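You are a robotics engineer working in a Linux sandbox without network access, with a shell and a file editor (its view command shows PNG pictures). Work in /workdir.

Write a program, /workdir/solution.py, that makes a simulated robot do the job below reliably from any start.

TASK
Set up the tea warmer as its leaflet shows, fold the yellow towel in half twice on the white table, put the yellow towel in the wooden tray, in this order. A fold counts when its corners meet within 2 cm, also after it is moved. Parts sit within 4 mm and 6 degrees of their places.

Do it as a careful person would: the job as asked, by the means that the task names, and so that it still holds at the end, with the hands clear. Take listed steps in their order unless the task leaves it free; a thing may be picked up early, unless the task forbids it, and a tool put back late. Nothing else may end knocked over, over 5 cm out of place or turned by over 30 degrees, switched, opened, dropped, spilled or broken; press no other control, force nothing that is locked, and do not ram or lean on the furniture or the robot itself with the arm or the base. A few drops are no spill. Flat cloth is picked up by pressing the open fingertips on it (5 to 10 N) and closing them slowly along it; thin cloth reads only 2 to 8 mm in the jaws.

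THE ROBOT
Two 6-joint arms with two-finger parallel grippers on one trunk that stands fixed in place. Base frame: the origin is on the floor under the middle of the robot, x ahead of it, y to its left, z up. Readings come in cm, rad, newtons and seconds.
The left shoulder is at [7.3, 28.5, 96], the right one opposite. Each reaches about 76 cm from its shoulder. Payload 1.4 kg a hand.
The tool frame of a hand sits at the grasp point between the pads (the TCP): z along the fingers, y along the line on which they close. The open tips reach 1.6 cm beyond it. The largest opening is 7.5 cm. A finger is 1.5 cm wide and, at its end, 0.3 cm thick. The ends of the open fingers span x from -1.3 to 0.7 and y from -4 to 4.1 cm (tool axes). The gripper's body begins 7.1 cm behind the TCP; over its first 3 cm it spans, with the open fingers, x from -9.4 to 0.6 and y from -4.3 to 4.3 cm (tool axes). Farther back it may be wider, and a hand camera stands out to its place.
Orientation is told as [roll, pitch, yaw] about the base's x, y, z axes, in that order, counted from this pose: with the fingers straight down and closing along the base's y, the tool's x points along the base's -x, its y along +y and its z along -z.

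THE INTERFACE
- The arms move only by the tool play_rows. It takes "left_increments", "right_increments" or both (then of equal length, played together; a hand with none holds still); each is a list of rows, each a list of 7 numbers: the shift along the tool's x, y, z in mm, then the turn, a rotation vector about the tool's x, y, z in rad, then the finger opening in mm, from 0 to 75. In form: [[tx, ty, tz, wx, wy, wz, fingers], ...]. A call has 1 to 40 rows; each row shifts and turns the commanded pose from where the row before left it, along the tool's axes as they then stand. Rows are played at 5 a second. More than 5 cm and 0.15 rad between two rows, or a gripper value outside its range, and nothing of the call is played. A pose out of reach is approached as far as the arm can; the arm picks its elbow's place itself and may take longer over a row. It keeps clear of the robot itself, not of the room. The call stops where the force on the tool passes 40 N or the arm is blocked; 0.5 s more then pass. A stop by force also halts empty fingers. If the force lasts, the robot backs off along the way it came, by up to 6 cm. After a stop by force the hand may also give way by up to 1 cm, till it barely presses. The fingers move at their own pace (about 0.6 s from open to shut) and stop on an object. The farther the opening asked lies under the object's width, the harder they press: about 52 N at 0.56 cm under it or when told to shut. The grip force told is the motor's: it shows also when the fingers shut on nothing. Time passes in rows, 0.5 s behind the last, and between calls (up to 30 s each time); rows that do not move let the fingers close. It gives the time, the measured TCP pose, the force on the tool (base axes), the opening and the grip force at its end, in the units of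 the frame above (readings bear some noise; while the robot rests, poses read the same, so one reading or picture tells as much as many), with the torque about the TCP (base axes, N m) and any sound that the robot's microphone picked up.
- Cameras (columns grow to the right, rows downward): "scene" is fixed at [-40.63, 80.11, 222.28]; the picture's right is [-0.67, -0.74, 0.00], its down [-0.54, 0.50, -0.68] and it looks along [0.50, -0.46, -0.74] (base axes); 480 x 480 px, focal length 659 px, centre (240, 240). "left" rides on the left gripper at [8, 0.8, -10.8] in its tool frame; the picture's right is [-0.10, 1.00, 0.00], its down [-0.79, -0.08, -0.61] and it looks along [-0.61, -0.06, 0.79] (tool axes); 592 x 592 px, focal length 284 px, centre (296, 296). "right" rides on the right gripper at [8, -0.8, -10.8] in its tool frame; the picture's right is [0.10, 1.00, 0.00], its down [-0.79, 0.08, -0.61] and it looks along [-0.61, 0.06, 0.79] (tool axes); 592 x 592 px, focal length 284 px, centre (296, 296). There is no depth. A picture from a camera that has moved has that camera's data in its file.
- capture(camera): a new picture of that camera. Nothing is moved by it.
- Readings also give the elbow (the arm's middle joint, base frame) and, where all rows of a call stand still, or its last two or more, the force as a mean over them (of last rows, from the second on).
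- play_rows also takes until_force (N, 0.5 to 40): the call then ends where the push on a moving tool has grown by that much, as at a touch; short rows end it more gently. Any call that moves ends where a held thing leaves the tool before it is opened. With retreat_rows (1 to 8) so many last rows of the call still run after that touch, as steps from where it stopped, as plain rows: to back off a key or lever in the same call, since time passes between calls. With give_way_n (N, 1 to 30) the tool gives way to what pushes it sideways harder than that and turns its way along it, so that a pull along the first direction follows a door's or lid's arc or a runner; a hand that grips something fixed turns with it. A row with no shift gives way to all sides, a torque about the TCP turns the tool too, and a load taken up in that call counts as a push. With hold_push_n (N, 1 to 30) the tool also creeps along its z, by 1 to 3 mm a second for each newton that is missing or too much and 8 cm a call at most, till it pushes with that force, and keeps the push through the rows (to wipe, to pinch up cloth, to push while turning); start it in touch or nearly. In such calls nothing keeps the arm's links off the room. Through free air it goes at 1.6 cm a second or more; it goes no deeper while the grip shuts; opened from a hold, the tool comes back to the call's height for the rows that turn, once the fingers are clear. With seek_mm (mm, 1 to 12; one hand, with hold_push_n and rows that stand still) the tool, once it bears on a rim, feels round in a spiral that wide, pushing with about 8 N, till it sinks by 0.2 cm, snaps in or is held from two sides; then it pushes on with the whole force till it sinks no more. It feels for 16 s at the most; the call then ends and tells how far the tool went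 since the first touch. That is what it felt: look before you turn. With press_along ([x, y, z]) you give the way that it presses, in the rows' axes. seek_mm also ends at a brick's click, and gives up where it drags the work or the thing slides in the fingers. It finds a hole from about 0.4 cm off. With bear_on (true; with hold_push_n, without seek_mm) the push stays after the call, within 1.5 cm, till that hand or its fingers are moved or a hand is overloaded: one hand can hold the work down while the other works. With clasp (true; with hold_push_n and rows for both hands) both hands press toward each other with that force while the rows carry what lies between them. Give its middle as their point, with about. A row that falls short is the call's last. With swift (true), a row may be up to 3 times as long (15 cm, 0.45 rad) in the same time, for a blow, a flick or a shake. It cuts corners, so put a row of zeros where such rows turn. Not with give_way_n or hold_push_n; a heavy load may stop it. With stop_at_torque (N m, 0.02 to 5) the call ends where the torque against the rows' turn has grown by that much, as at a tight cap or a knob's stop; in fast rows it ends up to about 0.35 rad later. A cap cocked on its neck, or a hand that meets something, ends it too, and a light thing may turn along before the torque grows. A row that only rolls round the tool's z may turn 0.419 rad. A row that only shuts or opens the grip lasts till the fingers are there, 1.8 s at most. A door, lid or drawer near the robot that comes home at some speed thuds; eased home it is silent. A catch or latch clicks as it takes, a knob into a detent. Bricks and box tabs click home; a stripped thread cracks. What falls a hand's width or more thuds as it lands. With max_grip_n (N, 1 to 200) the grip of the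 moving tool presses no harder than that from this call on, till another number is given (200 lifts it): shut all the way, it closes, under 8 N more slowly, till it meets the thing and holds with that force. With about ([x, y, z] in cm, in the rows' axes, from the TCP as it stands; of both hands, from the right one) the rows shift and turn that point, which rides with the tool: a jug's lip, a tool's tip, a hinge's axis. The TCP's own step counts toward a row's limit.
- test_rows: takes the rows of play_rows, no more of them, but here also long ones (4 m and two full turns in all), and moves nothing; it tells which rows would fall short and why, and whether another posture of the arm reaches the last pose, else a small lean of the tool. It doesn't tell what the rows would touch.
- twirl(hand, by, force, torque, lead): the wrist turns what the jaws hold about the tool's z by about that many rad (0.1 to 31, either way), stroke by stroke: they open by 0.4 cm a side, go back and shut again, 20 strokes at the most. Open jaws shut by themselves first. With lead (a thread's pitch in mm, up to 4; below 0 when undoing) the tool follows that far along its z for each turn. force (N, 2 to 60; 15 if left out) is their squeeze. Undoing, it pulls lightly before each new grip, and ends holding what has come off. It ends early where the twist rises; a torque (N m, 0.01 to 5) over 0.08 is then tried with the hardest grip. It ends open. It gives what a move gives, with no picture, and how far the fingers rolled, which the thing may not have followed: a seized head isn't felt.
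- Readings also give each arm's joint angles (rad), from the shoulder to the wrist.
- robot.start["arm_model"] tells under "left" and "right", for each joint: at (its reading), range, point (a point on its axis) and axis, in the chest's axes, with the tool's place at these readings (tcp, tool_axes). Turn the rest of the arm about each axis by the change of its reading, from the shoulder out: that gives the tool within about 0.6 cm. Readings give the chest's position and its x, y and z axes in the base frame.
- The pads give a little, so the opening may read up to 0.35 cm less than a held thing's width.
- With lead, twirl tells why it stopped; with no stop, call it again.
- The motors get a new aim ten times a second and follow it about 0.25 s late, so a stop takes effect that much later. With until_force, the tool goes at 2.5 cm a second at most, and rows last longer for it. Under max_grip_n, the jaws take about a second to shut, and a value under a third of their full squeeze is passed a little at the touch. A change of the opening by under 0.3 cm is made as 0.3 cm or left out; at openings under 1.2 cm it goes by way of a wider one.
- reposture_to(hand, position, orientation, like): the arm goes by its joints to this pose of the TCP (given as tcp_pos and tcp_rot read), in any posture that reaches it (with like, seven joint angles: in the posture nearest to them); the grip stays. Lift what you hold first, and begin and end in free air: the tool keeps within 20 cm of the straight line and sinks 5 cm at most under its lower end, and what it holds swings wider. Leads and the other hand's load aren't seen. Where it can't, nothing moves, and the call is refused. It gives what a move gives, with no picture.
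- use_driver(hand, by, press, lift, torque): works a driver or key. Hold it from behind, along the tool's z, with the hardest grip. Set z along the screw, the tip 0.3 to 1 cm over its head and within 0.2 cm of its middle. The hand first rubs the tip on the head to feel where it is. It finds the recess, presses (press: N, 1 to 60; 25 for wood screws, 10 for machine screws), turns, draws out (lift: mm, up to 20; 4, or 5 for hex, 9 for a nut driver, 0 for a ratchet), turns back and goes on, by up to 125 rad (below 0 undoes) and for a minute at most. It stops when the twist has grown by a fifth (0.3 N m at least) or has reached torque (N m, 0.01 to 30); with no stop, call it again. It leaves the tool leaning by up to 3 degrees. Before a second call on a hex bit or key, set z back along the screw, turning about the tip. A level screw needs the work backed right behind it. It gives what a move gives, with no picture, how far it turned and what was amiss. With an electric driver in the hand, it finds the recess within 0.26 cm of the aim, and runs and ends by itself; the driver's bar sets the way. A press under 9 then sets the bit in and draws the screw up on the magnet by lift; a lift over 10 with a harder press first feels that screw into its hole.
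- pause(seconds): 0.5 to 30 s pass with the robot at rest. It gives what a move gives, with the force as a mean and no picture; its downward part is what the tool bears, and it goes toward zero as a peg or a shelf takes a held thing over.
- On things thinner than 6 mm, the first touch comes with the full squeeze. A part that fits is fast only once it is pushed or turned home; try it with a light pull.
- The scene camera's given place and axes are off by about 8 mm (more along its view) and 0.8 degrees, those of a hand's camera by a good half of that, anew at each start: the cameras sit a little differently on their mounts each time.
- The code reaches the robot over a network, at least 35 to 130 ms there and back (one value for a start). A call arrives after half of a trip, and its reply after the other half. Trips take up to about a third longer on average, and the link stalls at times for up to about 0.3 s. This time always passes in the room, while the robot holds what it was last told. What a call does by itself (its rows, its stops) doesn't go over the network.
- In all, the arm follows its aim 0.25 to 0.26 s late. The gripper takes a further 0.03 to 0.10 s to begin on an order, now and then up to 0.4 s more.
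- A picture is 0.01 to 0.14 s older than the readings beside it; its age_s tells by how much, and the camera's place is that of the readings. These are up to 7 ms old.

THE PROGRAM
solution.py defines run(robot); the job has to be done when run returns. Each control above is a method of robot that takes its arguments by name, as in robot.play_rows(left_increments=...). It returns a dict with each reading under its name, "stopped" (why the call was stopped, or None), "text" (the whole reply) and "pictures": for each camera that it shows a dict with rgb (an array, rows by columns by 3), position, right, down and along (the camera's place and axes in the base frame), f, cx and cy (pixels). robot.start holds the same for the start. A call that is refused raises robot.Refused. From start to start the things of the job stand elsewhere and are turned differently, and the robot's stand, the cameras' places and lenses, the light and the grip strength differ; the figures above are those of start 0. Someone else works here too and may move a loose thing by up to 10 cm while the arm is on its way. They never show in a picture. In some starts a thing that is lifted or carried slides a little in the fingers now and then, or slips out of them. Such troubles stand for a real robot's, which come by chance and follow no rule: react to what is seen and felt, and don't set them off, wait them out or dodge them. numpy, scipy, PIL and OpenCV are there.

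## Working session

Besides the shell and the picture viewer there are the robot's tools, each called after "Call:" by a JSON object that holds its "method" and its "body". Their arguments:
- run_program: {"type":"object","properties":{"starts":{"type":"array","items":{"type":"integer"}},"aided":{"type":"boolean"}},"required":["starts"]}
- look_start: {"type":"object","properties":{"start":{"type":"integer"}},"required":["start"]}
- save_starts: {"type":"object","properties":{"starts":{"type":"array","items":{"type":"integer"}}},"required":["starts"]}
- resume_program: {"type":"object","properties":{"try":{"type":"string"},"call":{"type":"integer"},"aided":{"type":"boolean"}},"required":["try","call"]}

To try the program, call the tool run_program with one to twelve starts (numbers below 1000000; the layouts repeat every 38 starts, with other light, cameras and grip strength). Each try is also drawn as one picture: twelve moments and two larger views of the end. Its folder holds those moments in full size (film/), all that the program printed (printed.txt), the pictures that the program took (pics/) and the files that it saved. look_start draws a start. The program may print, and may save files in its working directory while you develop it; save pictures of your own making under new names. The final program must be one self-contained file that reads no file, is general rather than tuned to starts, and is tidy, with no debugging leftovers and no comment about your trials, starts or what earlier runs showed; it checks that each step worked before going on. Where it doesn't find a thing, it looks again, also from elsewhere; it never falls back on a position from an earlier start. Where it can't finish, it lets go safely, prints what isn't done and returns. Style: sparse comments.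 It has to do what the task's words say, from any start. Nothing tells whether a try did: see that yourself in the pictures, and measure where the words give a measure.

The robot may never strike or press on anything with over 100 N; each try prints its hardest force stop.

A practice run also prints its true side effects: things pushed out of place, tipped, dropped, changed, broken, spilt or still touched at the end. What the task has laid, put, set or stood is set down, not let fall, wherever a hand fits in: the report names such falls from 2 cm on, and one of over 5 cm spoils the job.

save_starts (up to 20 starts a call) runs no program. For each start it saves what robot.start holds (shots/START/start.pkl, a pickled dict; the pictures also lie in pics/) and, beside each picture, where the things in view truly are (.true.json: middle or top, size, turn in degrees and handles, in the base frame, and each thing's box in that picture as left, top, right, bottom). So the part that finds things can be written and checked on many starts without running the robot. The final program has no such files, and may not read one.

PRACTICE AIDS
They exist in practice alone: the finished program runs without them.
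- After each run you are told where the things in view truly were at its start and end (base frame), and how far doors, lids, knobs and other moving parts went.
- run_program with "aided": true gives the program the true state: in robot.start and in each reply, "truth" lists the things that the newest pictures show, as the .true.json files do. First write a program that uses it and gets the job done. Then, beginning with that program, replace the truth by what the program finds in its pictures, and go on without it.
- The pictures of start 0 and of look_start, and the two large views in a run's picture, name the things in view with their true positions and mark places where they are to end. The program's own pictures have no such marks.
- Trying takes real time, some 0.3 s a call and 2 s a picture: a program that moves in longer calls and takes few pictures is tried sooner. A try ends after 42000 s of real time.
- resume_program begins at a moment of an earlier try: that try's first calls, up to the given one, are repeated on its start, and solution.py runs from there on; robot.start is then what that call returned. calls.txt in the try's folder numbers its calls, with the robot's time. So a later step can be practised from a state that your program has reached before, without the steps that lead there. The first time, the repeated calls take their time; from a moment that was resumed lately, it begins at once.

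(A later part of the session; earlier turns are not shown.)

```bash
cd /workdir && cat src/c_vision.py
```

```text
# ---------------------------------------------------------------- pictures

HAND = 15  # label of the fingers in a rendering; parts are numbered from 1
CLEAR_ROWS = 385  # below this row a hand camera sees its own gripper


def ramp(v, low, high):
    return np.clip((v - low) / (high - low), 0, 1)


class View:
    """A white-balanced picture with the pose of its camera."""

    def __init__(self, picture, white):
        self.rgb = picture['rgb']
        self.f, self.centre = picture['f'], np.array([picture['cx'], picture['cy']])
        self.pose = pose(picture['position'], turn(turn_of(np.c_[picture['right'], picture['down'], picture['along']])))
        image = cv2.GaussianBlur(self.rgb.astype(np.float32), (0, 0), 0.7)
        pixels = image[:CLEAR_ROWS:3, ::3].reshape(-1, 3) + 1
        if white is None:
            white = np.median(image[470:560, 230:370], axis=(0, 1))
        for spread in (0.2, 0.1, 0.06):
            ratio = pixels / white
            level = ratio.mean(1)
            neutral = np.ptp(ratio, axis=1) < spread * level
            neutral &= level > 0.65 * np.percentile(level, 90)
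            if neutral.sum() > 300:
                white = np.median(pixels[neutral], axis=0)
        self.white = white
        self.image = image / white.astype(np.float32)
        self.likeness, self.lost = {}, []

    def project(self, X):
        Y = (X - self.pose[:3, 3]) @ self.pose[:3, :3]
        return Y[..., :2] / np.maximum(Y[..., 2:], 0.5) * self.f + self.centre, Y[..., 2]

    def on_plane(self, pixels, z):
        rays = np.insert((np.asarray(pixels) - self.centre) / self.f, 2, 1.0, axis=-1) @ self.pose[:3, :3].T
        return self.pose[:3, 3] + rays * (z - self.pose[2, 3]) / np.minimum(rays[..., 2:], -0.05)

    def like(self, colour):
        """How much each pixel looks like the colour, from 0 to 1."""
        if not self.likeness:
            r, g, b = cv2.split(cv2.GaussianBlur(self.image, (0, 0), 1.0))
            level = (r + g + b) / 3
            green, yellow = (g - r) / (level + 0.1), ((r + g) / 2 - b) / (level + 0.1)
            neutral = ramp(green, 0.18, 0.08) * ramp(yellow, 0.25, 0.12)
            ground = cv2.blur(cv2.dilate(cv2.medianBlur(level, 5), np.ones((15, 15))), (15, 15))
            self.likeness = {
                'green': ramp(green, 0.08, 0.2) * ramp(yellow - green, 0.25, 0.1),
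                'yellow': ramp(yellow, 0.12, 0.3) * ramp(green, 0.05, -0.02),
                'olive': ramp(yellow, 0.15, 0.3) * ramp(green, -0.06, 0.0) * ramp(yellow - green, 0.05, 0.2) * ramp(level, 0.7, 0.55),
                'brown': ramp(-green, 0.2, 0.35) * ramp(level, 0.75, 0.6),
                'table': ramp(np.hypot(green, yellow), 0.11, 0.07) * ramp(level, 0.25, 0.4),
                'black': ramp(level, 0.6, 0.4) * neutral,
                'grey': ramp(level / ground, 0.92, 0.72) * neutral * ramp(level, 0.15, 0.3),
            }
        return self.likeness[colour]


def lookup(image, pixels, outside=0):
    """Nearest values of a half-size or full-size map of the picture."""
    at = np.floor(pixels * (image.shape[1] / 592)).astype(int)
    inside = (at >= 0).all(-1) & (at[..., 0] < image.shape[1]) & (at[..., 1] < image.shape[0])
    return np.where(inside, image[at[..., 1] * inside, at[..., 0] * inside], outside)


def render(view, clouds):
    """Half-size depth and label maps of labelled point clouds."""
    key = np.full((CLEAR_ROWS // 2, 296), 1e7, np.float32)
    for label, cloud in clouds:
        u, depth = view.project(cloud)
        keep = (depth > 2) & (u >= 0).all(1) & (u[:, 0] < 592) & (u[:, 1] < CLEAR_ROWS - 1)
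        u = (u[keep] / 2).astype(int)
        np.minimum.at(key.ravel(), u[:, 1] * 296 + u[:, 0], (np.round(depth[keep] * 50) * 16 + label).astype(np.float32))
    key = cv2.erode(key, np.ones((3, 3))).astype(int)
    return key // 16 / 50, key % 16


def edge_offsets(image, pixels, normals, channels, reach):
    """Where along each normal its channel drops most sharply, and by how much."""
    s = np.arange(-np.ceil(reach.max()) - 2, np.ceil(reach.max()) + 2.1, 0.5)
    at = (pixels[:, None] + s[:, None] * normals[:, None] - 0.5).astype(np.float32)
    values = cv2.remap(image, at[..., 0], at[..., 1], cv2.INTER_LINEAR, borderMode=cv2.BORDER_REPLICATE)
    values = (values * channels[:, None]).sum(2)
    drop, s = values[:, :-4] - values[:, 4:], s[2:-2]
    drop = np.where((channels > 0).all(1, keepdims=True), abs(drop), drop)
    near = s / reach[:, None]
    i, j = np.arange(len(drop)), (drop * np.exp(-0.5 * near ** 2) * (abs(near) <= 1)).argmax(1)
    for _ in range(3):
        j = np.clip(j, 1, len(s) - 2)
        j = np.clip(j + (drop[i, j + 1] > drop[i, j]) - (drop[i, j - 1] > drop[i, j]), 1, len(s) - 2)
    a, b, c = drop[i, j - 1], drop[i, j], drop[i, j + 1]
    return s[j] + 0.5 * np.clip(0.5 * (a - c) / np.minimum(a - 2 * b + c, -1e-6), -1, 1), b


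def image_normals(view, X, N):
    """Pixels, unit normals in the picture, and pixels per cm of shift, for edge points X with normals N."""
    u, depth = view.project(X)
    n = (N @ view.pose[:3, :3])[:, :2]
    return u, unit(n), N * (view.f / np.maximum(depth, 0.5) / np.maximum(norm(n, axis=1), 1e-3))[:, None]


def camera_mount(view, reading, opening):
    """The camera's pose in the frame of the fingers, fitted to their outline in a picture of the empty hand."""
    sides = []
    for s in (1, -1):
        corners = (FINGER_OUTLINE + [0, opening / 2, 0]) * [1, s, 1]
        for a, b, n in zip(corners, corners[1:], (12, 12, 2, 4, 22)):
            sides += [np.r_[a + (b - a) * t, (b - a) * s] for t in 0.05 + 0.9 * (np.arange(n) + 0.5) / n]
    X, tangents = np.split(np.array(sides), 2, axis=1)
    nominal, prior, fits = inv(reading) @ view.pose, np.repeat([0.35, 0.005], 3) ** -2.0, []
    images = np.log(view.image + 0.25), view.image * 1.6
    for shift in product((0, -0.45, 0.45), (0, -0.5, 0.5), (0, -0.8, 0.8)):
        view.pose = nominal @ pose(shift)
        for reach in (24, 18, 14, 10, 6, 4, 3, 2, 2)[2 * any(shift):]:
            N = unit(np.cross(tangents, X - view.pose[:3, 3]))
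            u, n, a = image_normals(view, X, N * np.sign(N[0, 1]))
            e, strength = edge_offsets(images[reach <= 4], u, n, np.tile(DARK, (len(X), 1)), np.full(len(X), reach))
            w = (strength > 0.1) / (1 + (e / max(0.5, reach / 2.5)) ** 2) ** 2 / 0.09
            J = -np.c_[a, np.cross(X - view.pose[:3, 3], a)]
            step = np.linalg.solve(J.T @ (J * w[:, None]) + np.diag(prior), J.T @ (w * e) + prior * gap(view.pose, nominal))
            view.pose = nudged(view.pose, step)
        fits.append((view.pose, np.mean((abs(e) < 0.8) & (strength > 0.1))))
        if fits[-1][1] > 0.85:
            break
    return max(fits, key=lambda fit: fit[1])


# ---------------------------------------------------------------- what is where

OUTLINE_CHANNEL = {'green': GREEN, 'yellow': YELLOW, 'black': DARK, 'grey': DARK, 'olive': np.array([-0.3, 0.0, -0.7]),
                   'brown': np.array([0.4, -0.5, -0.5])}
ON_TABLE = (0.5, 0.5, 0.02, 0.002, 0.002, 0.04)


class World:
    """One Kalman filter over the arms' errors and the parts' poses, fed by edges in the hand cameras' pictures."""

    def __init__(self, arms):
        self.arms = arms
        self.things = all_things()
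        self.slots, size = {}, 0
        for item, n in [(arm, len(Arm.SPREAD)) for arm in arms] + [(thing, 6) for thing in self.things.values()]:
            self.slots[item], size = slice(size, size + n), size + n
        self.cov = np.eye(size)
        for arm in arms:
            self.forget(arm, Arm.SPREAD)

    def forget(self, item, spread):
        slot = self.slots[item]
        self.cov[slot], self.cov[:, slot] = 0, 0
        self.cov[slot, slot] = np.diag(np.square(spread))

    def loosen(self, thing, amount):
        """Allows for a shift on its base, or for a slide and a swing between the fingers."""
        if thing.holder is None:
            ways = np.diag([1, 1, 0, 0, 0, 0.1 * bool(thing.symmetry)])
        else:
            ways = np.diag([1, 0.2, 1, 0.04, 0.14, 0.04]) * ([1, 1, 1, 0, 0, 0] if thing.name == 'ball' else 1)
            ways[4, :3] = np.cross(ways[4, 3:], thing.pose[:3, 3])
        self.cov[self.slots[thing], self.slots[thing]] += ways.T @ ways * amount ** 2

    def arm_moved(self, arm, before):
        local = slice(self.slots[arm].stop - 6, self.slots[arm].stop)
        keep = arm.persistence(before)
        arm.errors[-6:] *= keep
        self.cov[local] *= keep
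        self.cov[:, local] *= keep
        self.cov[local, local] += np.diag((1 - keep ** 2) * Arm.SPREAD[-6:] ** 2)

    def put(self, thing, T, spread, arm):
        """Takes in a part where that arm sees it, so that it shares the arm's errors."""
        thing.pose, thing.holder = T, None
        self.forget(thing, spread)
        ray, link, first = T[:3, 3] - apply(arm.pose, arm.mount[:3, 3]), np.eye(len(self.cov)), self.slots[thing].start
        a = np.c_[np.eye(2), -ray[:2] / ray[2]]
        link[first:first + 2, self.slots[arm]] = np.c_[a, np.cross(T[:3, 3] - arm.pose[:3, 3], a)] @ arm.error_terms
        link[first + 5, self.slots[arm]] = arm.error_terms[5]
        self.cov = link @ self.cov @ link.T

    def hold(self, thing, arm):
        thing.pose, thing.holder = inv(arm.pose) @ thing.pose, arm
        self.forget(thing, (0.03, 0.1, 0.03, 0.005, 0.005, 0.005))

    def known(self):
        return [thing for thing in self.things.values() if thing.pose is not None]

    def trusted(self, view, *also):
        return [thing for thing in self.known() if thing in also or thing not in view.lost]

    def clearance(self, poses, opening, skip=(), held=None, fingers=COARSE_FINGER):
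        """For each pose of a hand, how far it and what it holds stay from the parts."""
        clouds = [both_fingers(fingers, opening), HAND_BODY] + ([apply(held.pose, held.tree.data[::5])] if held else [])
        slack = np.concatenate([np.full(len(cloud), s) for cloud, s in zip(clouds, (0.1, 0.6, 0.2))])
        T = np.array(poses)
        X = np.vstack(clouds) @ T[:, :3, :3].transpose(0, 2, 1) + T[:, None, :3, 3]
        room = np.where(slack > 0.5, X[..., 2] - TABLE - 1, 3.0)
        for thing in self.known():
            if thing.holder is None and thing not in skip:
                Y = apply(inv(thing.pose), X)
                near = (Y[..., 2] < thing.height + 3) & (norm(Y[..., :2], axis=2) < thing.radius + 3)
                distance = thing.tree.query(Y[near], distance_upper_bound=3.6)[0]
                room[near] = np.minimum(room[near], distance - np.broadcast_to(slack, near.shape)[near])
        return room.min(1)

    def snapshot(self):
        return self.cov.copy(), [arm.errors.copy() for arm in self.arms], [thing.pose for thing in self.things.values()]

    def restore(self, snapshot):
        self.cov = snapshot[0].copy()
        for arm, errors in zip(self.arms, snapshot[1]):
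            arm.errors = errors.copy()
        for thing, T in zip(self.things.values(), snapshot[2]):
            thing.pose = T

    def correct(self, x):
        for arm in self.arms:
            arm.errors = arm.errors + x[self.slots[arm]]
        for thing in self.known():
            thing.pose = nudged(thing.pose, x[self.slots[thing]])

    def rendering(self, view, arm, things):
        view.pose = arm.pose @ arm.mount
        labels = list(self.things.values())
        clouds = [(labels.index(thing) + 1, apply(thing.place, thing.cloud)) for thing in things]
        return render(view, clouds + [(HAND, apply(arm.pose, both_fingers(FINGER, arm.width)))])

    def visible_edges(self, view, arm, things):
        depths, labels = self.rendering(view, arm, self.known())
        colours = np.array(['table'] + [thing.colour for thing in self.things.values()] + ['hand'] * HAND)
        near_hand = cv2.dilate((labels == HAND).astype(np.uint8), np.ones((3, 3)))
        found = {}
        for thing in things:
            T = thing.place
            E = thing.edges(apply(inv(T), view.pose[:3, 3]))
            X = apply(T, E[:, :3])
            u, n, _ = image_normals(view, X, E[:, 3:6] @ T[:3, :3].T)
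            depth = view.project(X)[1]
            outline = ~E[:, 6:].any(1)
            behind, within = colours[lookup(labels, u + 6 * n)], lookup(labels, u - 2 * n)
            ok = (u > 5).all(1) & (u[:, 0] < 587) & (depth > 3) & (lookup(near_hand, u, 1) == 0)
            ok &= (within == list(self.things).index(thing.name) + 1) & (lookup(depths, u) > depth - np.where(outline, 3.0, 1.0))
            ok &= ~outline | ((behind != thing.colour) & (behind != 'hand') & (lookup(depths, u + 6 * n) > depth - 0.5))
            E[outline, 6:] = OUTLINE_CHANNEL.get(thing.colour, 0)
            if thing.colour in ('black', 'grey'):
                E[outline & (behind == 'green'), 6:] = -GREEN
            if ok.sum() >= 12:
                first = np.unique(np.c_[u[ok] // 4, outline[ok]], axis=0, return_index=True)[1]
                found[thing] = E[ok][first]
        return found

    def jacobian(self, arm, thing, X, a):
        """How the filter's terms move the part's points X along a, as seen from the hand."""
        J = np.zeros((len(X), len(self.cov)))
        J[:, self.slots[thing]] = np.c_[a, np.cross(X - thing.place[:3, 3], a)]
        if thing.holder is arm:
            J[:, self.slots[thing]] = J[:, self.slots[thing]] @ np.kron(np.eye(2), arm.pose[:3, :3])
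        else:
            J[:, self.slots[arm]] = -np.c_[a, np.cross(X - arm.pose[:3, 3], a)] @ arm.error_terms
        return J

    def rough_step(self, view, arm, things):
        """Tries out the three main ways in which the filter's errors can shift the picture."""
        rows, flows = [], []
        for thing, E in self.visible_edges(view, arm, things).items():
            E = E[::1 + len(E) // 30]
            X = apply(thing.place, E[:, :3])
            u, n, _ = image_normals(view, X, E[:, 3:6] @ thing.place[:3, :3].T)
            slopes = np.stack([view.project(X + d)[0] - u for d in 0.01 * np.eye(3)], 2) * 100
            rows.append(np.c_[u, n, E[:, 6:]])
            flows.append(self.jacobian(arm, thing, X.repeat(2, 0), slopes.reshape(-1, 3)))
        if not rows:
            return np.zeros(len(self.cov))
        (u, n, channels), root = np.split(np.vstack(rows), [2, 4], axis=1), np.linalg.cholesky(self.cov)
        shifts, sizes, ways = np.linalg.svd(np.vstack(flows) @ root, full_matrices=False)
        counts = np.minimum(sizes[:3] / np.sqrt(len(u)) * 1.6, (18, 12, 4)).astype(int)
        tries = np.stack(np.meshgrid(*(np.arange(-k, k + 1) * 4 / (k + 0.5) for k in counts)), -1).reshape(-1, 3)
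        at = u + (tries * sizes[:3] @ shifts[:, :3].T).reshape(len(tries), -1, 2)
        inner, outer = (cv2.remap(view.image, (at + s * n).astype(np.float32), None, cv2.INTER_NEAREST,
                                  borderMode=cv2.BORDER_REPLICATE) for s in (-3, 3))
        drop = ((inner - outer) * channels).sum(2)
        scores = ramp(np.where((channels > 0).all(1), abs(drop), drop), 0.03, 0.2).mean(1) - 0.012 * (tries ** 2).sum(1)
        return root @ (tries[scores.argmax()] @ ways[:3])

    def fit(self, view, arm, things, rough=False):
        """Updates the filter from one picture. Gives, for each part in view, the share of its edges that were met."""
        prior = np.linalg.inv(self.cov)
        x = self.rough_step(view, arm, things) if rough else np.zeros(len(self.cov))
        self.correct(x)
        for stage, widest in enumerate((12, 9, 7, 5, 4, 3, 2, 2) if rough else (28, 18, 11, 7, 4, 3, 2, 2)):
            view.pose = arm.pose @ arm.mount
            if stage in (0, 2, 4):
                edges = self.visible_edges(view, arm, things)
            info, pull, met = prior.copy(), -prior @ x, {}
            for thing, E in edges.items():
                T = thing.place
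                X = apply(T, E[:, :3])
                u, n, a = image_normals(view, X, E[:, 3:6] @ T[:3, :3].T)
                J = self.jacobian(arm, thing, X, a)
                reach = np.clip(3 * np.sqrt(((J @ self.cov) * J).sum(1)) + 2, 2, widest)
                e, strength = edge_offsets(view.image, u, n, E[:, 6:], reach)
                noise = np.hypot(0.35, 0.025 * norm(a, axis=1))
                w = ramp(strength, 0.025, 0.1) / (1 + (e / np.maximum(1.3 * noise, reach / 3)) ** 2) ** 2
                w *= min(1, 40 / len(E)) / noise ** 2
                info += J.T @ (J * w[:, None])
                pull += J.T @ (w * e)
                met[thing] = np.mean((strength > 0.04) & (abs(e) < 0.6 + 1.5 * noise))
            step = np.linalg.solve(info, pull)
            x += step
            self.correct(step)
        self.cov = np.linalg.inv(info)
        self.cov = (self.cov + self.cov.T) / 2
        for thing in self.known():  # what the linear model misses in a large correction
            self.loosen(thing, 0.3 * norm(x[self.slots[thing]][:2]))
        view.pose = arm.pose @ arm.mount
        view.edges = edges
        return met

    def match(self, view, thing, E, origins, free):
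        """Colour contrast across the edges E for each origin, scaled down where they are hidden."""
        steps = (-0.9, 0.5) if thing.colour in ('green', 'brown') and len(origins) > 1 else (-0.3, 0.3)
        inner, outer = (view.project(origins[:, None] + E[:, :3] + s * E[:, 3:6])[0] for s in steps)
        seen = lookup(free, inner) & lookup(free, outer)
        like = view.like(thing.colour)
        contrast = ((lookup(like, inner) - lookup(like, outer)) * seen).sum(1)
        score = contrast / np.maximum(seen.sum(1), 0.75 * len(E))
        if thing.colour == 'yellow':
            halo = view.project(origins[:, None] + around(17) * (thing.radius + 1.3) + UP)[0]
            seen = lookup(free, halo)
            score *= ramp((lookup(view.like('table'), halo) * seen).sum(1) / np.maximum(seen.sum(1), 1), 0.35, 0.65)
        return score

    def candidates(self, view, arm, thing, z, low, high):
        others = [other for other in self.known() if other is not thing and other.name != 'dish']
        free = self.rendering(view, arm, others)[1] == 0
        grid = np.stack(np.meshgrid(*[np.arange(-3.8, 4, 0.4)] * 2, [0.0]), -1).reshape(-1, 3)
        tiles = np.stack(np.meshgrid(*(np.arange(a + 4, b + 3.9, 8) for a, b in zip(low, high)), [z]), -1).reshape(-1, 3)
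        origins, scores = [tiles[:1]], [0]
        for tile in tiles[(abs(view.project(tiles)[0] - [296, 190]) < [380, 270]).all(1)]:
            E = thing.edges(view.pose[:3, 3] - tile, 1 if thing.symmetry in (90, 360) else None)
            E = E[~E[:, 6:].any(1)] if thing.outlined else E[~(E[:, 6:] > 0).all(1)]
            E = E[outermost(E, view.pose[:3, 3] - tile)] if thing.colour != 'black' else E
            origins.append(tile + grid)
            scores.append(self.match(view, thing, E[::max(1, len(E) // 45)], origins[-1], free))
        origins, scores = np.vstack(origins), np.hstack(scores) * 1.0
        scores *= ((origins[:, :2] > low) & (origins[:, :2] < high)).all(1)
        for _ in range(3):
            best = scores.argmax()
            if scores[best] < 0.45:
                return
            yield origins[best], scores[best]
            scores[norm(origins - origins[best], axis=1) < 3] = 0

    def scan_yaw(self, view, arm, thing):
        """Turns a part about its axis to where its notches, arms or handle show best."""
        free = self.rendering(view, arm, [])[1] == 0
        origin = thing.place[:3, 3]
        if thing.name == 'warmer':
            u = view.project(origin + around(721)[:-1, None] * np.linspace(5.72, 6.0, 4)[:, None] + 5 * UP)[0]
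            at = (u - 0.5).astype(np.float32)
            rim = np.log(cv2.remap(view.image, at[..., 0], at[..., 1], cv2.INTER_LINEAR).mean(1) + 0.05)
            seen = ndimage.minimum_filter1d(lookup(free, u).all(1), 21, mode='wrap')
            odd = ramp(norm(rim - ndimage.median_filter(rim, (61, 1), mode='wrap'), axis=1), 0.05, 0.25) * seen
            window = 1.5 * (abs(np.arange(-30, 31)) <= 10) - 0.5
            scores = ndimage.convolve1d(odd, window / 42, mode='wrap').reshape(4, -1).sum(0)
            yaws = np.arange(180) / 2
        else:
            yaws, scores = np.arange(0, thing.symmetry, thing.symmetry / 90), []
            for yaw in yaws:
                R = turn(UP * np.radians(yaw))
                E = thing.edges((view.pose[:3, 3] - origin) @ R)
                E = E[norm(E[:, :2], axis=1) > (2.6 if thing.name == 'grate' else 6.0)][::3]
                scores.append(self.match(view, thing, np.c_[E[:, :3] @ R.T, E[:, 3:6] @ R.T], origin[None], free)[0])
        return yaws[np.argmax(scores)], np.max(scores)

    def best_of(self, view, arm, thing, poses, keep=False):
        """Fits the part from each of the poses and takes the one whose edges are met best."""
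        before, fits = self.snapshot(), []
        for T in ([None] if keep else []) + poses:
            self.restore(before)
            if T is not None:
                self.put(thing, T, ON_TABLE, arm)
            share = self.fit(view, arm, self.trusted(view, thing)).get(thing, 0)
            fits.append(((share - 0.7) * len(view.edges.get(thing, ())) + 8 * (T is None), share, self.snapshot()))
        _, share, state = max(fits, key=lambda fit: fit[0])
        self.restore(state)
        return share

    def turns(self, view, arm, thing):
        """The poses that a scan round the part's axis suggests."""
        yaw = self.scan_yaw(view, arm, thing)[0] if thing.name != 'tray' else 0.0
        return [pose(thing.pose[:3, 3], turn(UP * np.radians(yaw + flip))) for flip in range(0, thing.symmetry, 180)]

    def find(self, view, arm, thing, low, high, z=TABLE, needed=0.42):
        """Searches a rectangle for a part standing at height z and takes the best fit into the filter."""
        thing.pose, thing.holder = None, None
        before, best = self.snapshot(), (needed, None)
        for origin, score in list(self.candidates(view, arm, thing, z, low, high)):
            if score < best[0]:
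                break
            self.restore(before)
            poses = [pose(origin)]
            if thing.symmetry:
                self.put(thing, poses[0], ON_TABLE, arm)
                if thing.colour == 'green':
                    self.fit(view, arm, self.trusted(view, thing))
                poses = self.turns(view, arm, thing)
                self.restore(before)
            share = self.best_of(view, arm, thing, poses)
            log('     cand', thing.name, origin, round(score, 2), round(share, 2))
            if share ** 2 * score > best[0]:
                best = share ** 2 * score, self.snapshot()
        self.restore(best[1] or before)
        return best[1] is not None


def outermost(E, eye):
    """Which edges lie on the hull of the whole figure."""
    rays = E[:, :3] - eye
    rays = rays[:, :2] / rays[:, 2:]
    sides = ConvexHull(rays).equations
    return (rays @ sides[:, :2].T + sides[:, 2]).max(1) > -0.15 / eye[2]
```

```bash
cd /workdir && cat src/d_motion.py src/h_run.py
```

```text
# ---------------------------------------------------------------- moving and looking

class Worker:
    def __init__(self, robot):
        self.robot = robot
        self.left, self.right = self.arms = [Arm(robot.start, side) for side in ('left', 'right')]
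        self.world = World(self.arms)
        self.things = self.world.things

    def play(self, rows, **options):
        reply = self.robot.play_rows(**{arm.side + '_increments': r for arm, r in rows.items()}, **options)
        for arm in self.arms:
            before = arm.q
            arm.read(reply)
            if arm in rows:
                self.world.arm_moved(arm, before)
        stopped = reply['stopped'] or ('short' if len(rows) > 1 and 'out of reach' in reply['text'] else None)
        if any(arm.held and (arm.width < 0.7 * arm.held or 'left the tool' in (stopped or '')) for arm in self.arms):
            raise Slipped
        return stopped

    def follow(self, paths, speed=4.0, **options):
        """Moves each arm through its list of poses, all in step. Gives the reason if the move was stopped."""
        paths = {arm: arm.commands(path) for arm, path in paths.items()}
        lengths = [[max(norm(g[:3]) / speed, norm(g[3:]) / min(0.12, 0.05 * speed)) for g in map(gap, [arm.reading] + path, path)]
                   for arm, path in paths.items()]
        counts = np.max(lengths, axis=0).astype(int) + 1
        rows = {arm: rows_between(arm.reading, path, [arm.opening] * len(path), counts) for arm, path in paths.items()}
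        for first in range(0, counts.sum(), 40):
            stopped = self.play({arm: r[first:first + 40] for arm, r in rows.items()}, **options)
            if stopped:
                return stopped
        return None

    def reaches(self, arm, T):
        rows = rows_between(arm.reading, arm.commands([raised(T, 3), raised(T, -0.3)]), [arm.opening] * 2, [1, 1])
        return 'row 2' not in self.robot.test_rows(**{arm.side + '_increments': rows})['text']

    def move(self, arm, T, speed=2.0, **options):
        return self.follow({arm: [T]}, speed, **options)

    def settle(self, arm, T, across=0.15, height=0.15, tries=4):
        """Trims the tool onto T. The last stretch always leads down, so that the joints' friction acts the same way."""
        for _ in range(tries):
            miss = gap(arm.pose, T)
            if norm(miss[:2]) < across and abs(miss[2]) < height and norm(miss[3:]) < 0.015:
                return
            bob = miss[2] > -0.5 and (miss[2] > height or norm(miss[:2]) > 0.25)
            self.follow({arm: [raised(T, 0.9), T] if bob else [T]}, 0.6)

    def lift(self, arm, height, speed=1.5):
        self.move(arm, arm.within_reach([raised(arm.pose, height)])[0], speed)

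    def jaws(self, arm, *openings, **options):
        arm.opening, arm.held, arm.thing = openings[-1], None, None
        return self.play({arm: [[0, 0, 0, 0, 0, 0, float(10 * w)] for w in openings]}, **options)

    def travel(self, arm, T):
        """Goes up, across and down to T, no higher than needed to pass the parts."""
        start, opening, held = arm.pose, max(arm.opening, arm.width), arm.thing
        for height in max(start[2, 3], T[2, 3]) + np.arange(0, 24, 1.5):
            over = [raised(start, height - start[2, 3]), raised(T, height - T[2, 3])]
            across = arm.within_reach(over[:1] + between(*over))
            if self.world.clearance(across, opening, held=held).min() > (2.4 if arm.load else 1.7):
                break
        path = across[:1] * 2 + across[2:-1:2] + across[-1:] * 2 + [T]
        self.follow({arm: path}, 2.5 if held else 4.9)
        log('   travel', arm.side, T[:3, 3], round(hand_yaw(T)), 'height', round(height, 1), 'miss', gap(arm.pose, T)[:3])

    def picture(self, arm):
        view = View(self.robot.capture(camera=arm.side)['pictures'][arm.side], arm.white)
        arm.white = view.white
        view.pose = arm.pose @ arm.mount
        return view

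    def calibrate(self, arm):
        """Finds where the camera sits by the open fingers' outline, against other backgrounds if need be."""
        fits = []
        for yaw in (None, 0, -30, 30):
            if yaw is not None:
                self.park(arm, yaw)
            view = View(self.robot.capture(camera=arm.side)['pictures'][arm.side], None)
            fits.append(camera_mount(view, arm.reading, arm.width))
            log('   mount', arm.side, fits[-1][0][:3, 3], fits[-1][1])
            if fits[-1][1] > 0.85:
                break
        arm.mount, arm.white = max(fits, key=lambda fit: fit[1])[0], view.white

    def look(self, arm, *watched):
        """Fits all known parts in a new picture. Watched parts may have shifted a little."""
        world, view = self.world, self.picture(arm)
        for thing in watched:
            world.loosen(thing, 0.12)
        before = world.snapshot()
        met = world.fit(view, arm, world.known(), rough=True)
        view.edges_before = view.edges  # dev
        view.sizes = {thing: len(E) for thing, E in view.edges.items()}
        view.lost = [thing for thing in met if met[thing] < (0.6 if thing in watched else 0.45)]
        if view.lost:
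            world.restore(before)
            for thing in sorted(view.lost, key=view.sizes.get, reverse=True):
                if view.sizes[thing] < 20:
                    break
                world.loosen(thing, 0.8)
                share = world.fit(view, arm, world.trusted(view, thing), True).get(thing, 0)
                log('     wide', thing.name, round(met[thing], 2), round(share, 2))
                if share > 0.65:
                    view.lost.remove(thing)
                    found = thing.pose
                world.restore(before)
                if thing not in view.lost:
                    thing.pose = found
                    world.loosen(thing, 0.8)
                    before = world.snapshot()
            view.lost = [thing for thing in view.lost if met[thing] < 0.45]
            met = world.fit(view, arm, world.trusted(view))
        view.met = met
        debug_look(self, arm, view)
        return view

    def easiest(self, arm, poses, cost):
        cost = np.array(cost) + 1000 * (arm.room(poses) < 0.05) + 500 * (arm.body_room(poses) < 0.8)
        order = np.argsort(cost)[:30]
        cost[order] += 300 * (self.world.clearance([poses[i] for i in order], 7.5) < 1.5)
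        return poses[order[cost[order].argmin()]]

    def viewpoint(self, arm, target, distance=24.0, yaw=0.0):
        """A pose from which the hand's camera sees the target clear of the fingers."""
        ahead = apply(arm.mount, distance * unit(np.array([0.0, -0.5, 1.0])))
        choices = [(y, lean) for y in range(-75, 76, 15) for lean in range(-10, 46, 5)]
        poses = [aim(target - aim(0, y, lean)[:3, :3] @ ahead, y, lean) for y, lean in choices]
        return self.easiest(arm, poses, [abs(y - yaw) / 4 + abs(lean - 5) for y, lean in choices])

    def overview(self, arm, points, yaw=0.0):
        """A pose from which the hand's camera sees all the points clear of the shut fingers, closely and steeply."""
        poses, cost = [], []
        for y, lean, distance, row in product(range(-60, 31, 15), range(0, 41, 10), range(22, 50, 4), (-0.5, -0.4, -0.3)):
            R = aim(0, y, lean)[:3, :3]
            T = pose(points.mean(0) - R @ apply(arm.mount, distance * unit(np.array([0.0, row, 1.0]))), R)
            X = apply(inv(T @ arm.mount), points)
            u, v = X[:, :2].T / X[:, 2]
            if T[2, 3] > TABLE + 8 and (T @ arm.mount)[0, 3] > 17:
                poses.append(T)
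                outside = max(abs(u).max() - 0.9, -0.92 - v.min(), (v - 0.6 * abs(u)).max() + 0.17)
                cost.append(abs(y - yaw) / 4 + abs(lean - 10) / 4 + distance / 2 + (outside > 0) * (50 + 100 * outside))
        return self.easiest(arm, poses, cost)

    def park(self, arm, yaw=0):
        self.travel(arm, aim((27, arm.sign * 40, 99), yaw * arm.sign, 10))

    def withdraw(self):
        """Sets down whatever is still held, and takes the hands away."""
        for arm in self.arms:
            if arm.opening == 0 and arm.width > 0.12:
                arm.held = None
                self.move(arm, raised(arm.pose, TABLE + 2 - arm.pose[2, 3]), 0.5, until_force=7)
                self.jaws(arm, *[min(7.5, arm.width + 1.5)] * 2)
            if arm.pose[2, 3] < TABLE + 20:
                self.lift(arm, 6)
        for arm in self.arms:
            self.park(arm)


# ---------------------------------------------------------------- the job

def run(robot):
    worker = Worker(robot)
    tea, towel = TeaWarmer(worker), Towel(worker)
    steps = [('set up the tea warmer', tea.set_up), ('fold the towel in half', towel.first_fold),
             ('fold it in half again', towel.second_fold), ('put the towel in the tray', towel.into_tray),
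             ('make sure that the tea warmer still stands', tea.check)]
    try:
        for arm in worker.arms:
            worker.calibrate(arm)
        worker.park(worker.left)
        while steps:
            steps[0][1]()
            debug_step(worker, tea, towel, len(steps))
            steps.pop(0)
    except Exception as trouble:
        log(traceback.format_exc())
        print('Stopped: %s. Not done: %s.' % (trouble, '; '.join(name for name, _ in steps)))
    worker.withdraw()
```

```bash
cd /workdir && cat src/e_tea.py
```

```text
# ---------------------------------------------------------------- the tea warmer

# In the leaflet's order: what a part goes on and how high over that; the gripped width, the fingertips' height on the
# part and their distance from its axis; spare opening, grip force and the hand's best lean.
Step = namedtuple('Step', 'base seat width tip back spare force lean')
STEPS = {
    'tealight': Step('warmer', 0.6, 3.8, 0.65, 0.0, 1.4, 14, 15),
    'grate': Step('warmer', 4.2, 4.64, 0.25, 0.0, 1.2, 35, 15),
    'teapot': Step('warmer', 5.38, 1.2, 5.5, 6.1, 2.0, 200, 28),
    'ginger': Step('teapot', 0.5, 2.14, 0.8, 0.0, 1.4, 10, 18),
    'infuser': Step('teapot', 3.0, 6.4, 5.25, 0.0, 1.1, 20, 15),
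    'ball': Step('infuser', 0.15, 3.2, 1.05, 0.0, 1.3, 7, 18),
    'lid': Step('infuser', 5.2, 2.24, 2.5, 0.0, 1.6, 25, 15),
}
CONTENTS = ('ginger', 'ball')
SEARCH_POSES = [(36, -36, 99, 0, 15), (28, -42, 97, -10, 5), (30, -22, 96, 15, 8), (44, -46, 96, -20, 25),
                (27, -58, 96, -25, 5), (44, -22, 96, 20, 25), (24, -28, 95, 0, 0), (28, -6, 95, 30, 8),
                (42, -60, 94, -35, 25), (42, -6, 94, 35, 25)]
FINGERTIP = np.array([0.65, 0.0, 1.57])
FREE_YAWS = np.arange(-90.0, 91, 10)
QUARTERS = np.array([-90.0, 0, 90])


def grip_pose(origin, step, yaw, lean):
    tip = origin + UP * step.tip - heading(yaw) * (step.back + max(0.15, 0.65 * (1 - lean / 35)))
    return aim(tip - aim(0, yaw, lean)[:3, :3] @ FINGERTIP, yaw, lean)


def upright(p, yaw):
    return pose(p, turn(UP * np.radians(yaw)))


class TeaWarmer:
    def __init__(self, worker):
        self.worker, self.world, self.things, self.arm = worker, worker.world, worker.things, worker.right
        self.warmer = self.things['warmer']
        self.loose = [self.things[name] for name in ('teapot', 'warmer', 'grate', 'lid', 'tealight', 'ball', 'infuser', 'ginger')]
        self.placed, self.riders = [], {}

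    # -- finding

    def missing(self):
        return [thing for thing in self.loose if thing.pose is None]

    def search(self, view, thing, needed):
        far = 72 if self.warmer.pose is None else min(72, self.warmer.pose[0, 3] + 13)
        found = self.world.find(view, self.arm, thing, (18, -78), (far, 14), TABLE + 0.3 * (thing.name == 'ball'), needed)
        if found and thing is self.warmer:
            for rider, T in self.riders.items():
                self.world.put(rider, thing.pose @ T, ON_TABLE, self.arm)
            self.riders = {}
        return found

    def look(self, *watched):
        """Takes a picture; loose parts that are no longer where they were are searched for anew."""
        view = self.worker.look(self.arm, *watched)
        for thing in self.loose:
            former = thing.pose
            doubtful = thing in view.lost and thing.holder is None and (thing in watched or view.sizes[thing] > 40)
            if doubtful and thing is self.warmer:
                if any(view.met.get(rider, 0) > 0.65 for rider in self.placed):
                    continue
                base = upright(former[:3, 3], wrap(yaw_of(former) + 45, 90) - 45)
                self.riders = {rider: inv(base) @ rider.pose for rider in self.placed if rider.pose is not None}
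                for rider in self.riders:
                    rider.pose = None
            urgent = former is None or thing in (*watched, self.warmer)
            if (doubtful or former is None) and not self.search(view, thing, 0.42 if urgent else 0.7) and not urgent:
                thing.pose = former
            if doubtful:  # dev
                log('   LOST', thing.name, former[:2, 3], None if thing.pose is None else thing.pose[:2, 3])
        ball, dish = self.things['ball'], self.things['dish']
        if ball.pose is not None and ball.holder is None and (dish.pose is None or norm((ball.pose - dish.pose)[:2, 3]) < 2):
            dish.pose = pose(np.r_[ball.pose[:2, 3], TABLE])
        return view

    def survey(self, least=0):
        for count, (x, y, z, yaw, lean) in enumerate(SEARCH_POSES * 2):
            if count >= least and not self.missing():
                return
            self.worker.travel(self.arm, aim((x, y, z - 4 * (count >= len(SEARCH_POSES))), yaw, lean))
            self.look()
        if self.missing():
            raise Failed('cannot find the ' + ', '.join(thing.name for thing in self.missing()))

    def study(self, thing, yaws):
        """Close views that settle how a part is turned."""
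        for yaw in yaws:
            self.survey()
            self.worker.travel(self.arm, self.worker.viewpoint(self.arm, thing.pose[:3, 3] + 5 * UP, 22 if thing is self.warmer else 26, yaw))
            view = self.look(thing)
            if thing.pose is not None:
                others = [T for T in self.world.turns(view, self.arm, thing) if abs(wrap(yaw_of(T) - yaw_of(thing.pose), thing.symmetry)) > 3]
                if others:
                    self.world.best_of(view, self.arm, thing, others, keep=True)
                log('   study', thing.name, round(yaw_of(thing.pose), 1), [round(yaw_of(T), 1) for T in others])

    # -- planning

    def goal(self, thing):
        """The part's seat, as near to the warmer's axis as its play there allows."""
        step = STEPS[thing.name]
        base = self.things[step.base].pose[:3, 3]
        return base + np.clip(self.warmer.pose[:3, 3] - base, -0.1, 0.1) * [1, 1, 0] + UP * step.seat

    def offset(self, thing):
        """From its place: x, y, z, turn and tilt."""
        turned = wrap(yaw_of(thing.place) - yaw_of(self.warmer.pose), 90) if thing.symmetry else 0.0
        return np.r_[thing.place[:3, 3] - self.goal(thing), turned, tilt_of(thing.place)]

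    def merits(self, thing, at, yaws, lean, spare, skip):
        """How good each yaw of the hand is for holding the part there; negative where it would touch or not reach."""
        arm, step = self.arm, STEPS[thing.name]
        poses = [grip_pose(at, step, yaw, lean) for yaw in yaws]
        room = np.minimum(arm.room(poses), arm.room([raised(T, 5) for T in poses]) + 0.03)
        clear = np.min([self.world.clearance([raised(T, h) for T in poses], step.width + spare, skip) for h in (0, 2, 4)], axis=0)
        return (1 + np.minimum(clear, 1.5) + 8 * np.minimum(clear - 0.5, 0) + 4 * np.minimum(room, 0.2) - 20 * (room < 0.03)
                - abs(yaws - arm.bearing(at) / 2) / 150 - abs(lean - step.lean) / 60 + 3 * np.minimum(arm.body_room(poses) - 1, 0))

    def grips(self, thing):
        """Merit, yaw and lean of the ways to pick the part, best first."""
        step, own = STEPS[thing.name], yaw_of(thing.pose)
        yaws = {'grate': wrap(own + 45, 90) + QUARTERS, 'teapot': wrap(np.array([own + 180]))}.get(thing.name, FREE_YAWS)
        leans = range(20, 41, 5) if step.back else range(-10, 46, 5)
        return sorted(((merit, yaw, lean) for lean in leans for yaw, merit in
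                       zip(yaws, self.merits(thing, thing.pose[:3, 3], yaws, lean, step.spare, [thing]))), reverse=True)

    def access(self, pot, yaw):
        """The merit of picking the worst placed of the remaining parts once the pot stands on the warmer."""
        actual, pot.pose = pot.pose, upright(self.goal(pot), yaw)
        near = [thing for thing in self.loose if thing not in (pot, self.warmer) and norm((thing.pose - pot.pose)[:2, 3]) < 18]
        merit = min([self.grips(thing)[0][0] for thing in near] + [2.5])
        pot.pose = actual
        return merit

    def plan(self, thing):
        """Chooses the hand's yaw for picking, its yaw for placing and its lean."""
        step, base_yaw, own_yaw = STEPS[thing.name], yaw_of(self.warmer.pose), yaw_of(thing.pose)
        at = self.goal(thing) + UP * 4 * (thing.name in CONTENTS)
        plans, known, access = [], {}, {}
        for merit, yaw, lean in self.grips(thing)[:50]:
            yaws = wrap(yaw + base_yaw - own_yaw, 90) + QUARTERS if thing.symmetry else FREE_YAWS
            if (lean, round(yaws[0])) not in known:
                known[lean, round(yaws[0])] = self.merits(thing, at, yaws, lean, 0.6, [thing, self.warmer, *self.placed])
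            total = np.minimum(merit, known[lean, round(yaws[0])])
            total += (total > 0) * (merit + known[lean, round(yaws[0])] - abs(yaws - yaw) / 300)
            for i in np.flatnonzero(total > 0) if step.back else ():
                if i not in access:
                    access[i] = self.access(thing, yaws[i] + 180)
                total[i] += 3 * max(access[i], 0) + 0.4 * (yaws[i] > 0)
            plans.append((total.max(), yaw, yaws[total.argmax()], lean))
        for merit, yaw, place_yaw, lean in sorted(plans, reverse=True):
            log('   plan', thing.name, round(merit, 2), np.array([yaw, place_yaw, lean]), access or '')
            if merit > 0 and self.worker.reaches(self.arm, grip_pose(thing.pose[:3, 3], step, yaw, lean)):
                return yaw, place_yaw, lean
        raise Failed('no room to grip the ' + thing.name)

    # -- handling

    def pick(self, thing, yaw, lean):
        """Grips and lifts the part; false if it has moved away or was missed."""
        worker, arm, step = self.worker, self.arm, STEPS[thing.name]
        planned = thing.pose
        arm.opening = min(7.5, step.width + step.spare)

        def target(height):
            turned = wrap(yaw_of(thing.pose) - yaw_of(planned)) if thing.symmetry else 0
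            return raised(grip_pose(thing.pose[:3, 3], step, yaw + turned, lean), height)

        worker.travel(arm, arm.within_reach([target(6)])[0])
        for height in (2.5, 0.9, 0.0, None):
            self.look(thing)
            if self.missing() or norm((thing.pose - planned)[:3, 3]) > 1.0 or height is None and arm.pose[2, 3] > target(0.6)[2, 3]:
                worker.lift(arm, 4)
                return False
            if height is not None:
                worker.move(arm, target(height), 1.0)
            if not height:
                worker.settle(arm, target(0), 0.25)
        log('   at grip', gap(arm.pose, target(0))[:3])
        worker.jaws(arm, 0, 0, 0, max_grip_n=step.force)
        log('   gripped', arm.width)
        if abs(arm.width - step.width + 0.1) > 0.45:
            worker.jaws(arm, min(7.5, step.width + step.spare))
            worker.lift(arm, 4)
            return False
        arm.held, arm.thing = arm.width, thing
        self.world.hold(thing, arm)
        thing.pose = shifted(thing.pose, [0, -apply(thing.pose, (step.back, 0, step.tip))[1], 0])
        self.look(thing)
        arm.load, arm.load_at = 0.35 * (thing.name == 'teapot'), apply(thing.pose, 4 * UP)
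        up = arm.within_reach([raised(arm.pose, 2.0)])[0]
        for _ in range(3 if arm.load else 1):
            worker.move(arm, up, 0.6)
        return True

    def hand_for(self, thing, yaw, height):
        """The tool pose that holds the part level, that high over its place."""
        place, tool = thing.place, self.arm.pose
        level = turn(np.cross(place[:3, 2], UP)) if thing.name not in CONTENTS else np.eye(3)
        swing = yaw - hand_yaw(tool)
        if thing.symmetry:
            swing += wrap(yaw_of(self.warmer.pose) - yaw_of(place) - swing, 90)
        R = turn(UP * np.radians(swing)) @ level @ tool[:3, :3]
        return pose(self.goal(thing) + UP * height - R @ thing.pose[:3, 3], R)

    def watch(self, thing):
        """Looks at the held part and at what it goes on."""
        self.look(thing, self.things[STEPS[thing.name].base])
        if self.warmer.pose is None:
            raise Moved
        return self.offset(thing)

    def align(self, thing, yaw, height):
        self.worker.move(self.arm, self.hand_for(thing, yaw, height + 0.7), 1.0)
        for _ in range(5):
            offset = self.watch(thing)
            log('   hover', offset)
            fine = 0.25 if thing.name in CONTENTS else 0.1
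            if norm(offset[:2]) < fine and abs(offset[3]) < 0.8 and offset[2] < height + 0.25:
                return
            self.worker.settle(self.arm, self.hand_for(thing, yaw, height), 0.8 * fine, 0.25, 3)

    def put_down(self, thing, yaw):
        worker, arm, step = self.worker, self.arm, STEPS[thing.name]
        entry = max(0.0, self.things[step.base].height - step.seat)
        opening = min(7.5, step.width + 0.6)
        self.look(thing)
        self.survey()
        worker.travel(arm, arm.within_reach([self.hand_for(thing, yaw, entry + 2)])[0])
        self.watch(thing)
        for _ in range(4):
            hover = 0.8 if thing.name == 'tealight' else entry + 0.4
            self.align(thing, yaw, hover)
            heights = np.arange(0, 7, 0.1)
            seated = self.hand_for(thing, yaw, 0)
            room = self.world.clearance([raised(seated, h) for h in heights], opening, [thing], fingers=FINGER[::3])
            drop = max(heights[room < (0.25 if thing.name in CONTENTS else 0.08)] + 0.1, default=0.0)
            for height in np.linspace(drop or -0.1, hover, int((hover - drop) / 2) + 2)[-2::-1]:
                stopped = worker.move(arm, self.hand_for(thing, yaw, height), 0.3, until_force=7)
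                if stopped:
                    break
            offset = self.watch(thing)
            if (drop + 0.4 if drop else 0.2) < offset[2] < drop + 1.0:
                worker.move(arm, self.hand_for(thing, yaw, drop + 0.15 if drop else -0.15), 0.2, until_force=7)
                offset = self.watch(thing)
            log('   down', offset, 'drop', drop, stopped)
            if offset[2] < drop + (0.6 if drop else 0.22) and (drop or norm(offset[:2]) < 0.22):
                break
        rest = upright(np.r_[thing.place[:2, 3], self.goal(thing)[2]], yaw_of(thing.place))
        worker.jaws(arm, opening, opening)
        arm.load = 0.0
        self.world.put(thing, rest, (0.2, 0.2, 0.2, 0.03, 0.03, 0.02), arm)
        if thing.name in CONTENTS:
            worker.jaws(arm, opening, 1.5)
            thing.pose = None
        self.loose.remove(thing)
        self.placed.append(thing)
        worker.lift(arm, max(entry - drop, 0) + 4, 1.0)

    def deliver(self, thing, yaw):
        """Puts the held part in its place, or else brings it back."""
        source, trouble = self.arm.pose, Failed('cannot keep track of the warmer')
        for _ in range(3):
            try:
                return self.put_down(thing, yaw)
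            except Moved:
                log('! warmer moved')
                continue
            except Failed as error:
                trouble = error
                break
        self.worker.travel(self.arm, source)
        raise trouble

    def sits(self, thing):
        for yaw in (None, 0, -30):
            if yaw is not None:
                self.survey()
                self.worker.travel(self.arm, self.worker.viewpoint(self.arm, thing.pose[:3, 3] + UP * thing.height, 18, yaw))
            if self.look(thing).met.get(thing, 0) > 0.55 and not self.missing():
                offset = self.offset(thing)
                log('   PLACED', thing.name, offset)
                across = 0.28 if thing.name == 'teapot' else 0.5  # the other parts are centred by their seats
                return norm(offset[:2]) < across and abs(offset[2]) < 0.35 and abs(offset[3]) < 4 and offset[4] < 4.5
            log('! unseen', thing.name)
        thing.pose = None
        return False

    def place(self, thing):
        for _ in range(6):
            self.survey()
            if thing.name == 'teapot':
                self.study(thing, (0,))
                self.survey()
            yaw, place_yaw, lean = self.plan(thing)
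            try:
                if not self.pick(thing, yaw, lean):
                    continue
                self.deliver(thing, place_yaw)
            except Slipped:
                log('   SLIPPED', thing.name)
                self.arm.held, self.arm.thing, self.arm.load, thing.pose, thing.holder = None, None, 0.0, None, None
                self.worker.lift(self.arm, 6)
                continue
            if thing.name in CONTENTS:
                if self.sits(self.things[STEPS[thing.name].base]):
                    return
                raise Failed('the %s has shifted' % STEPS[thing.name].base)
            if self.sits(thing):
                return
            log('! not seated', thing.name)
            self.placed.remove(thing)
            self.loose.append(thing)
        raise Failed('the %s is not in its place' % thing.name)

    def set_up(self):
        self.survey(3)
        self.study(self.warmer, (-30, 30))
        for name in STEPS:
            log('== step', name)
            self.place(self.things[name])
            log_truth(self.worker.robot, self.worker)
        self.worker.park(self.arm)

    def check(self):
        for name in ('teapot', 'lid'):
            if not self.sits(self.things[name]):
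                raise Failed('the %s has shifted' % name)
```

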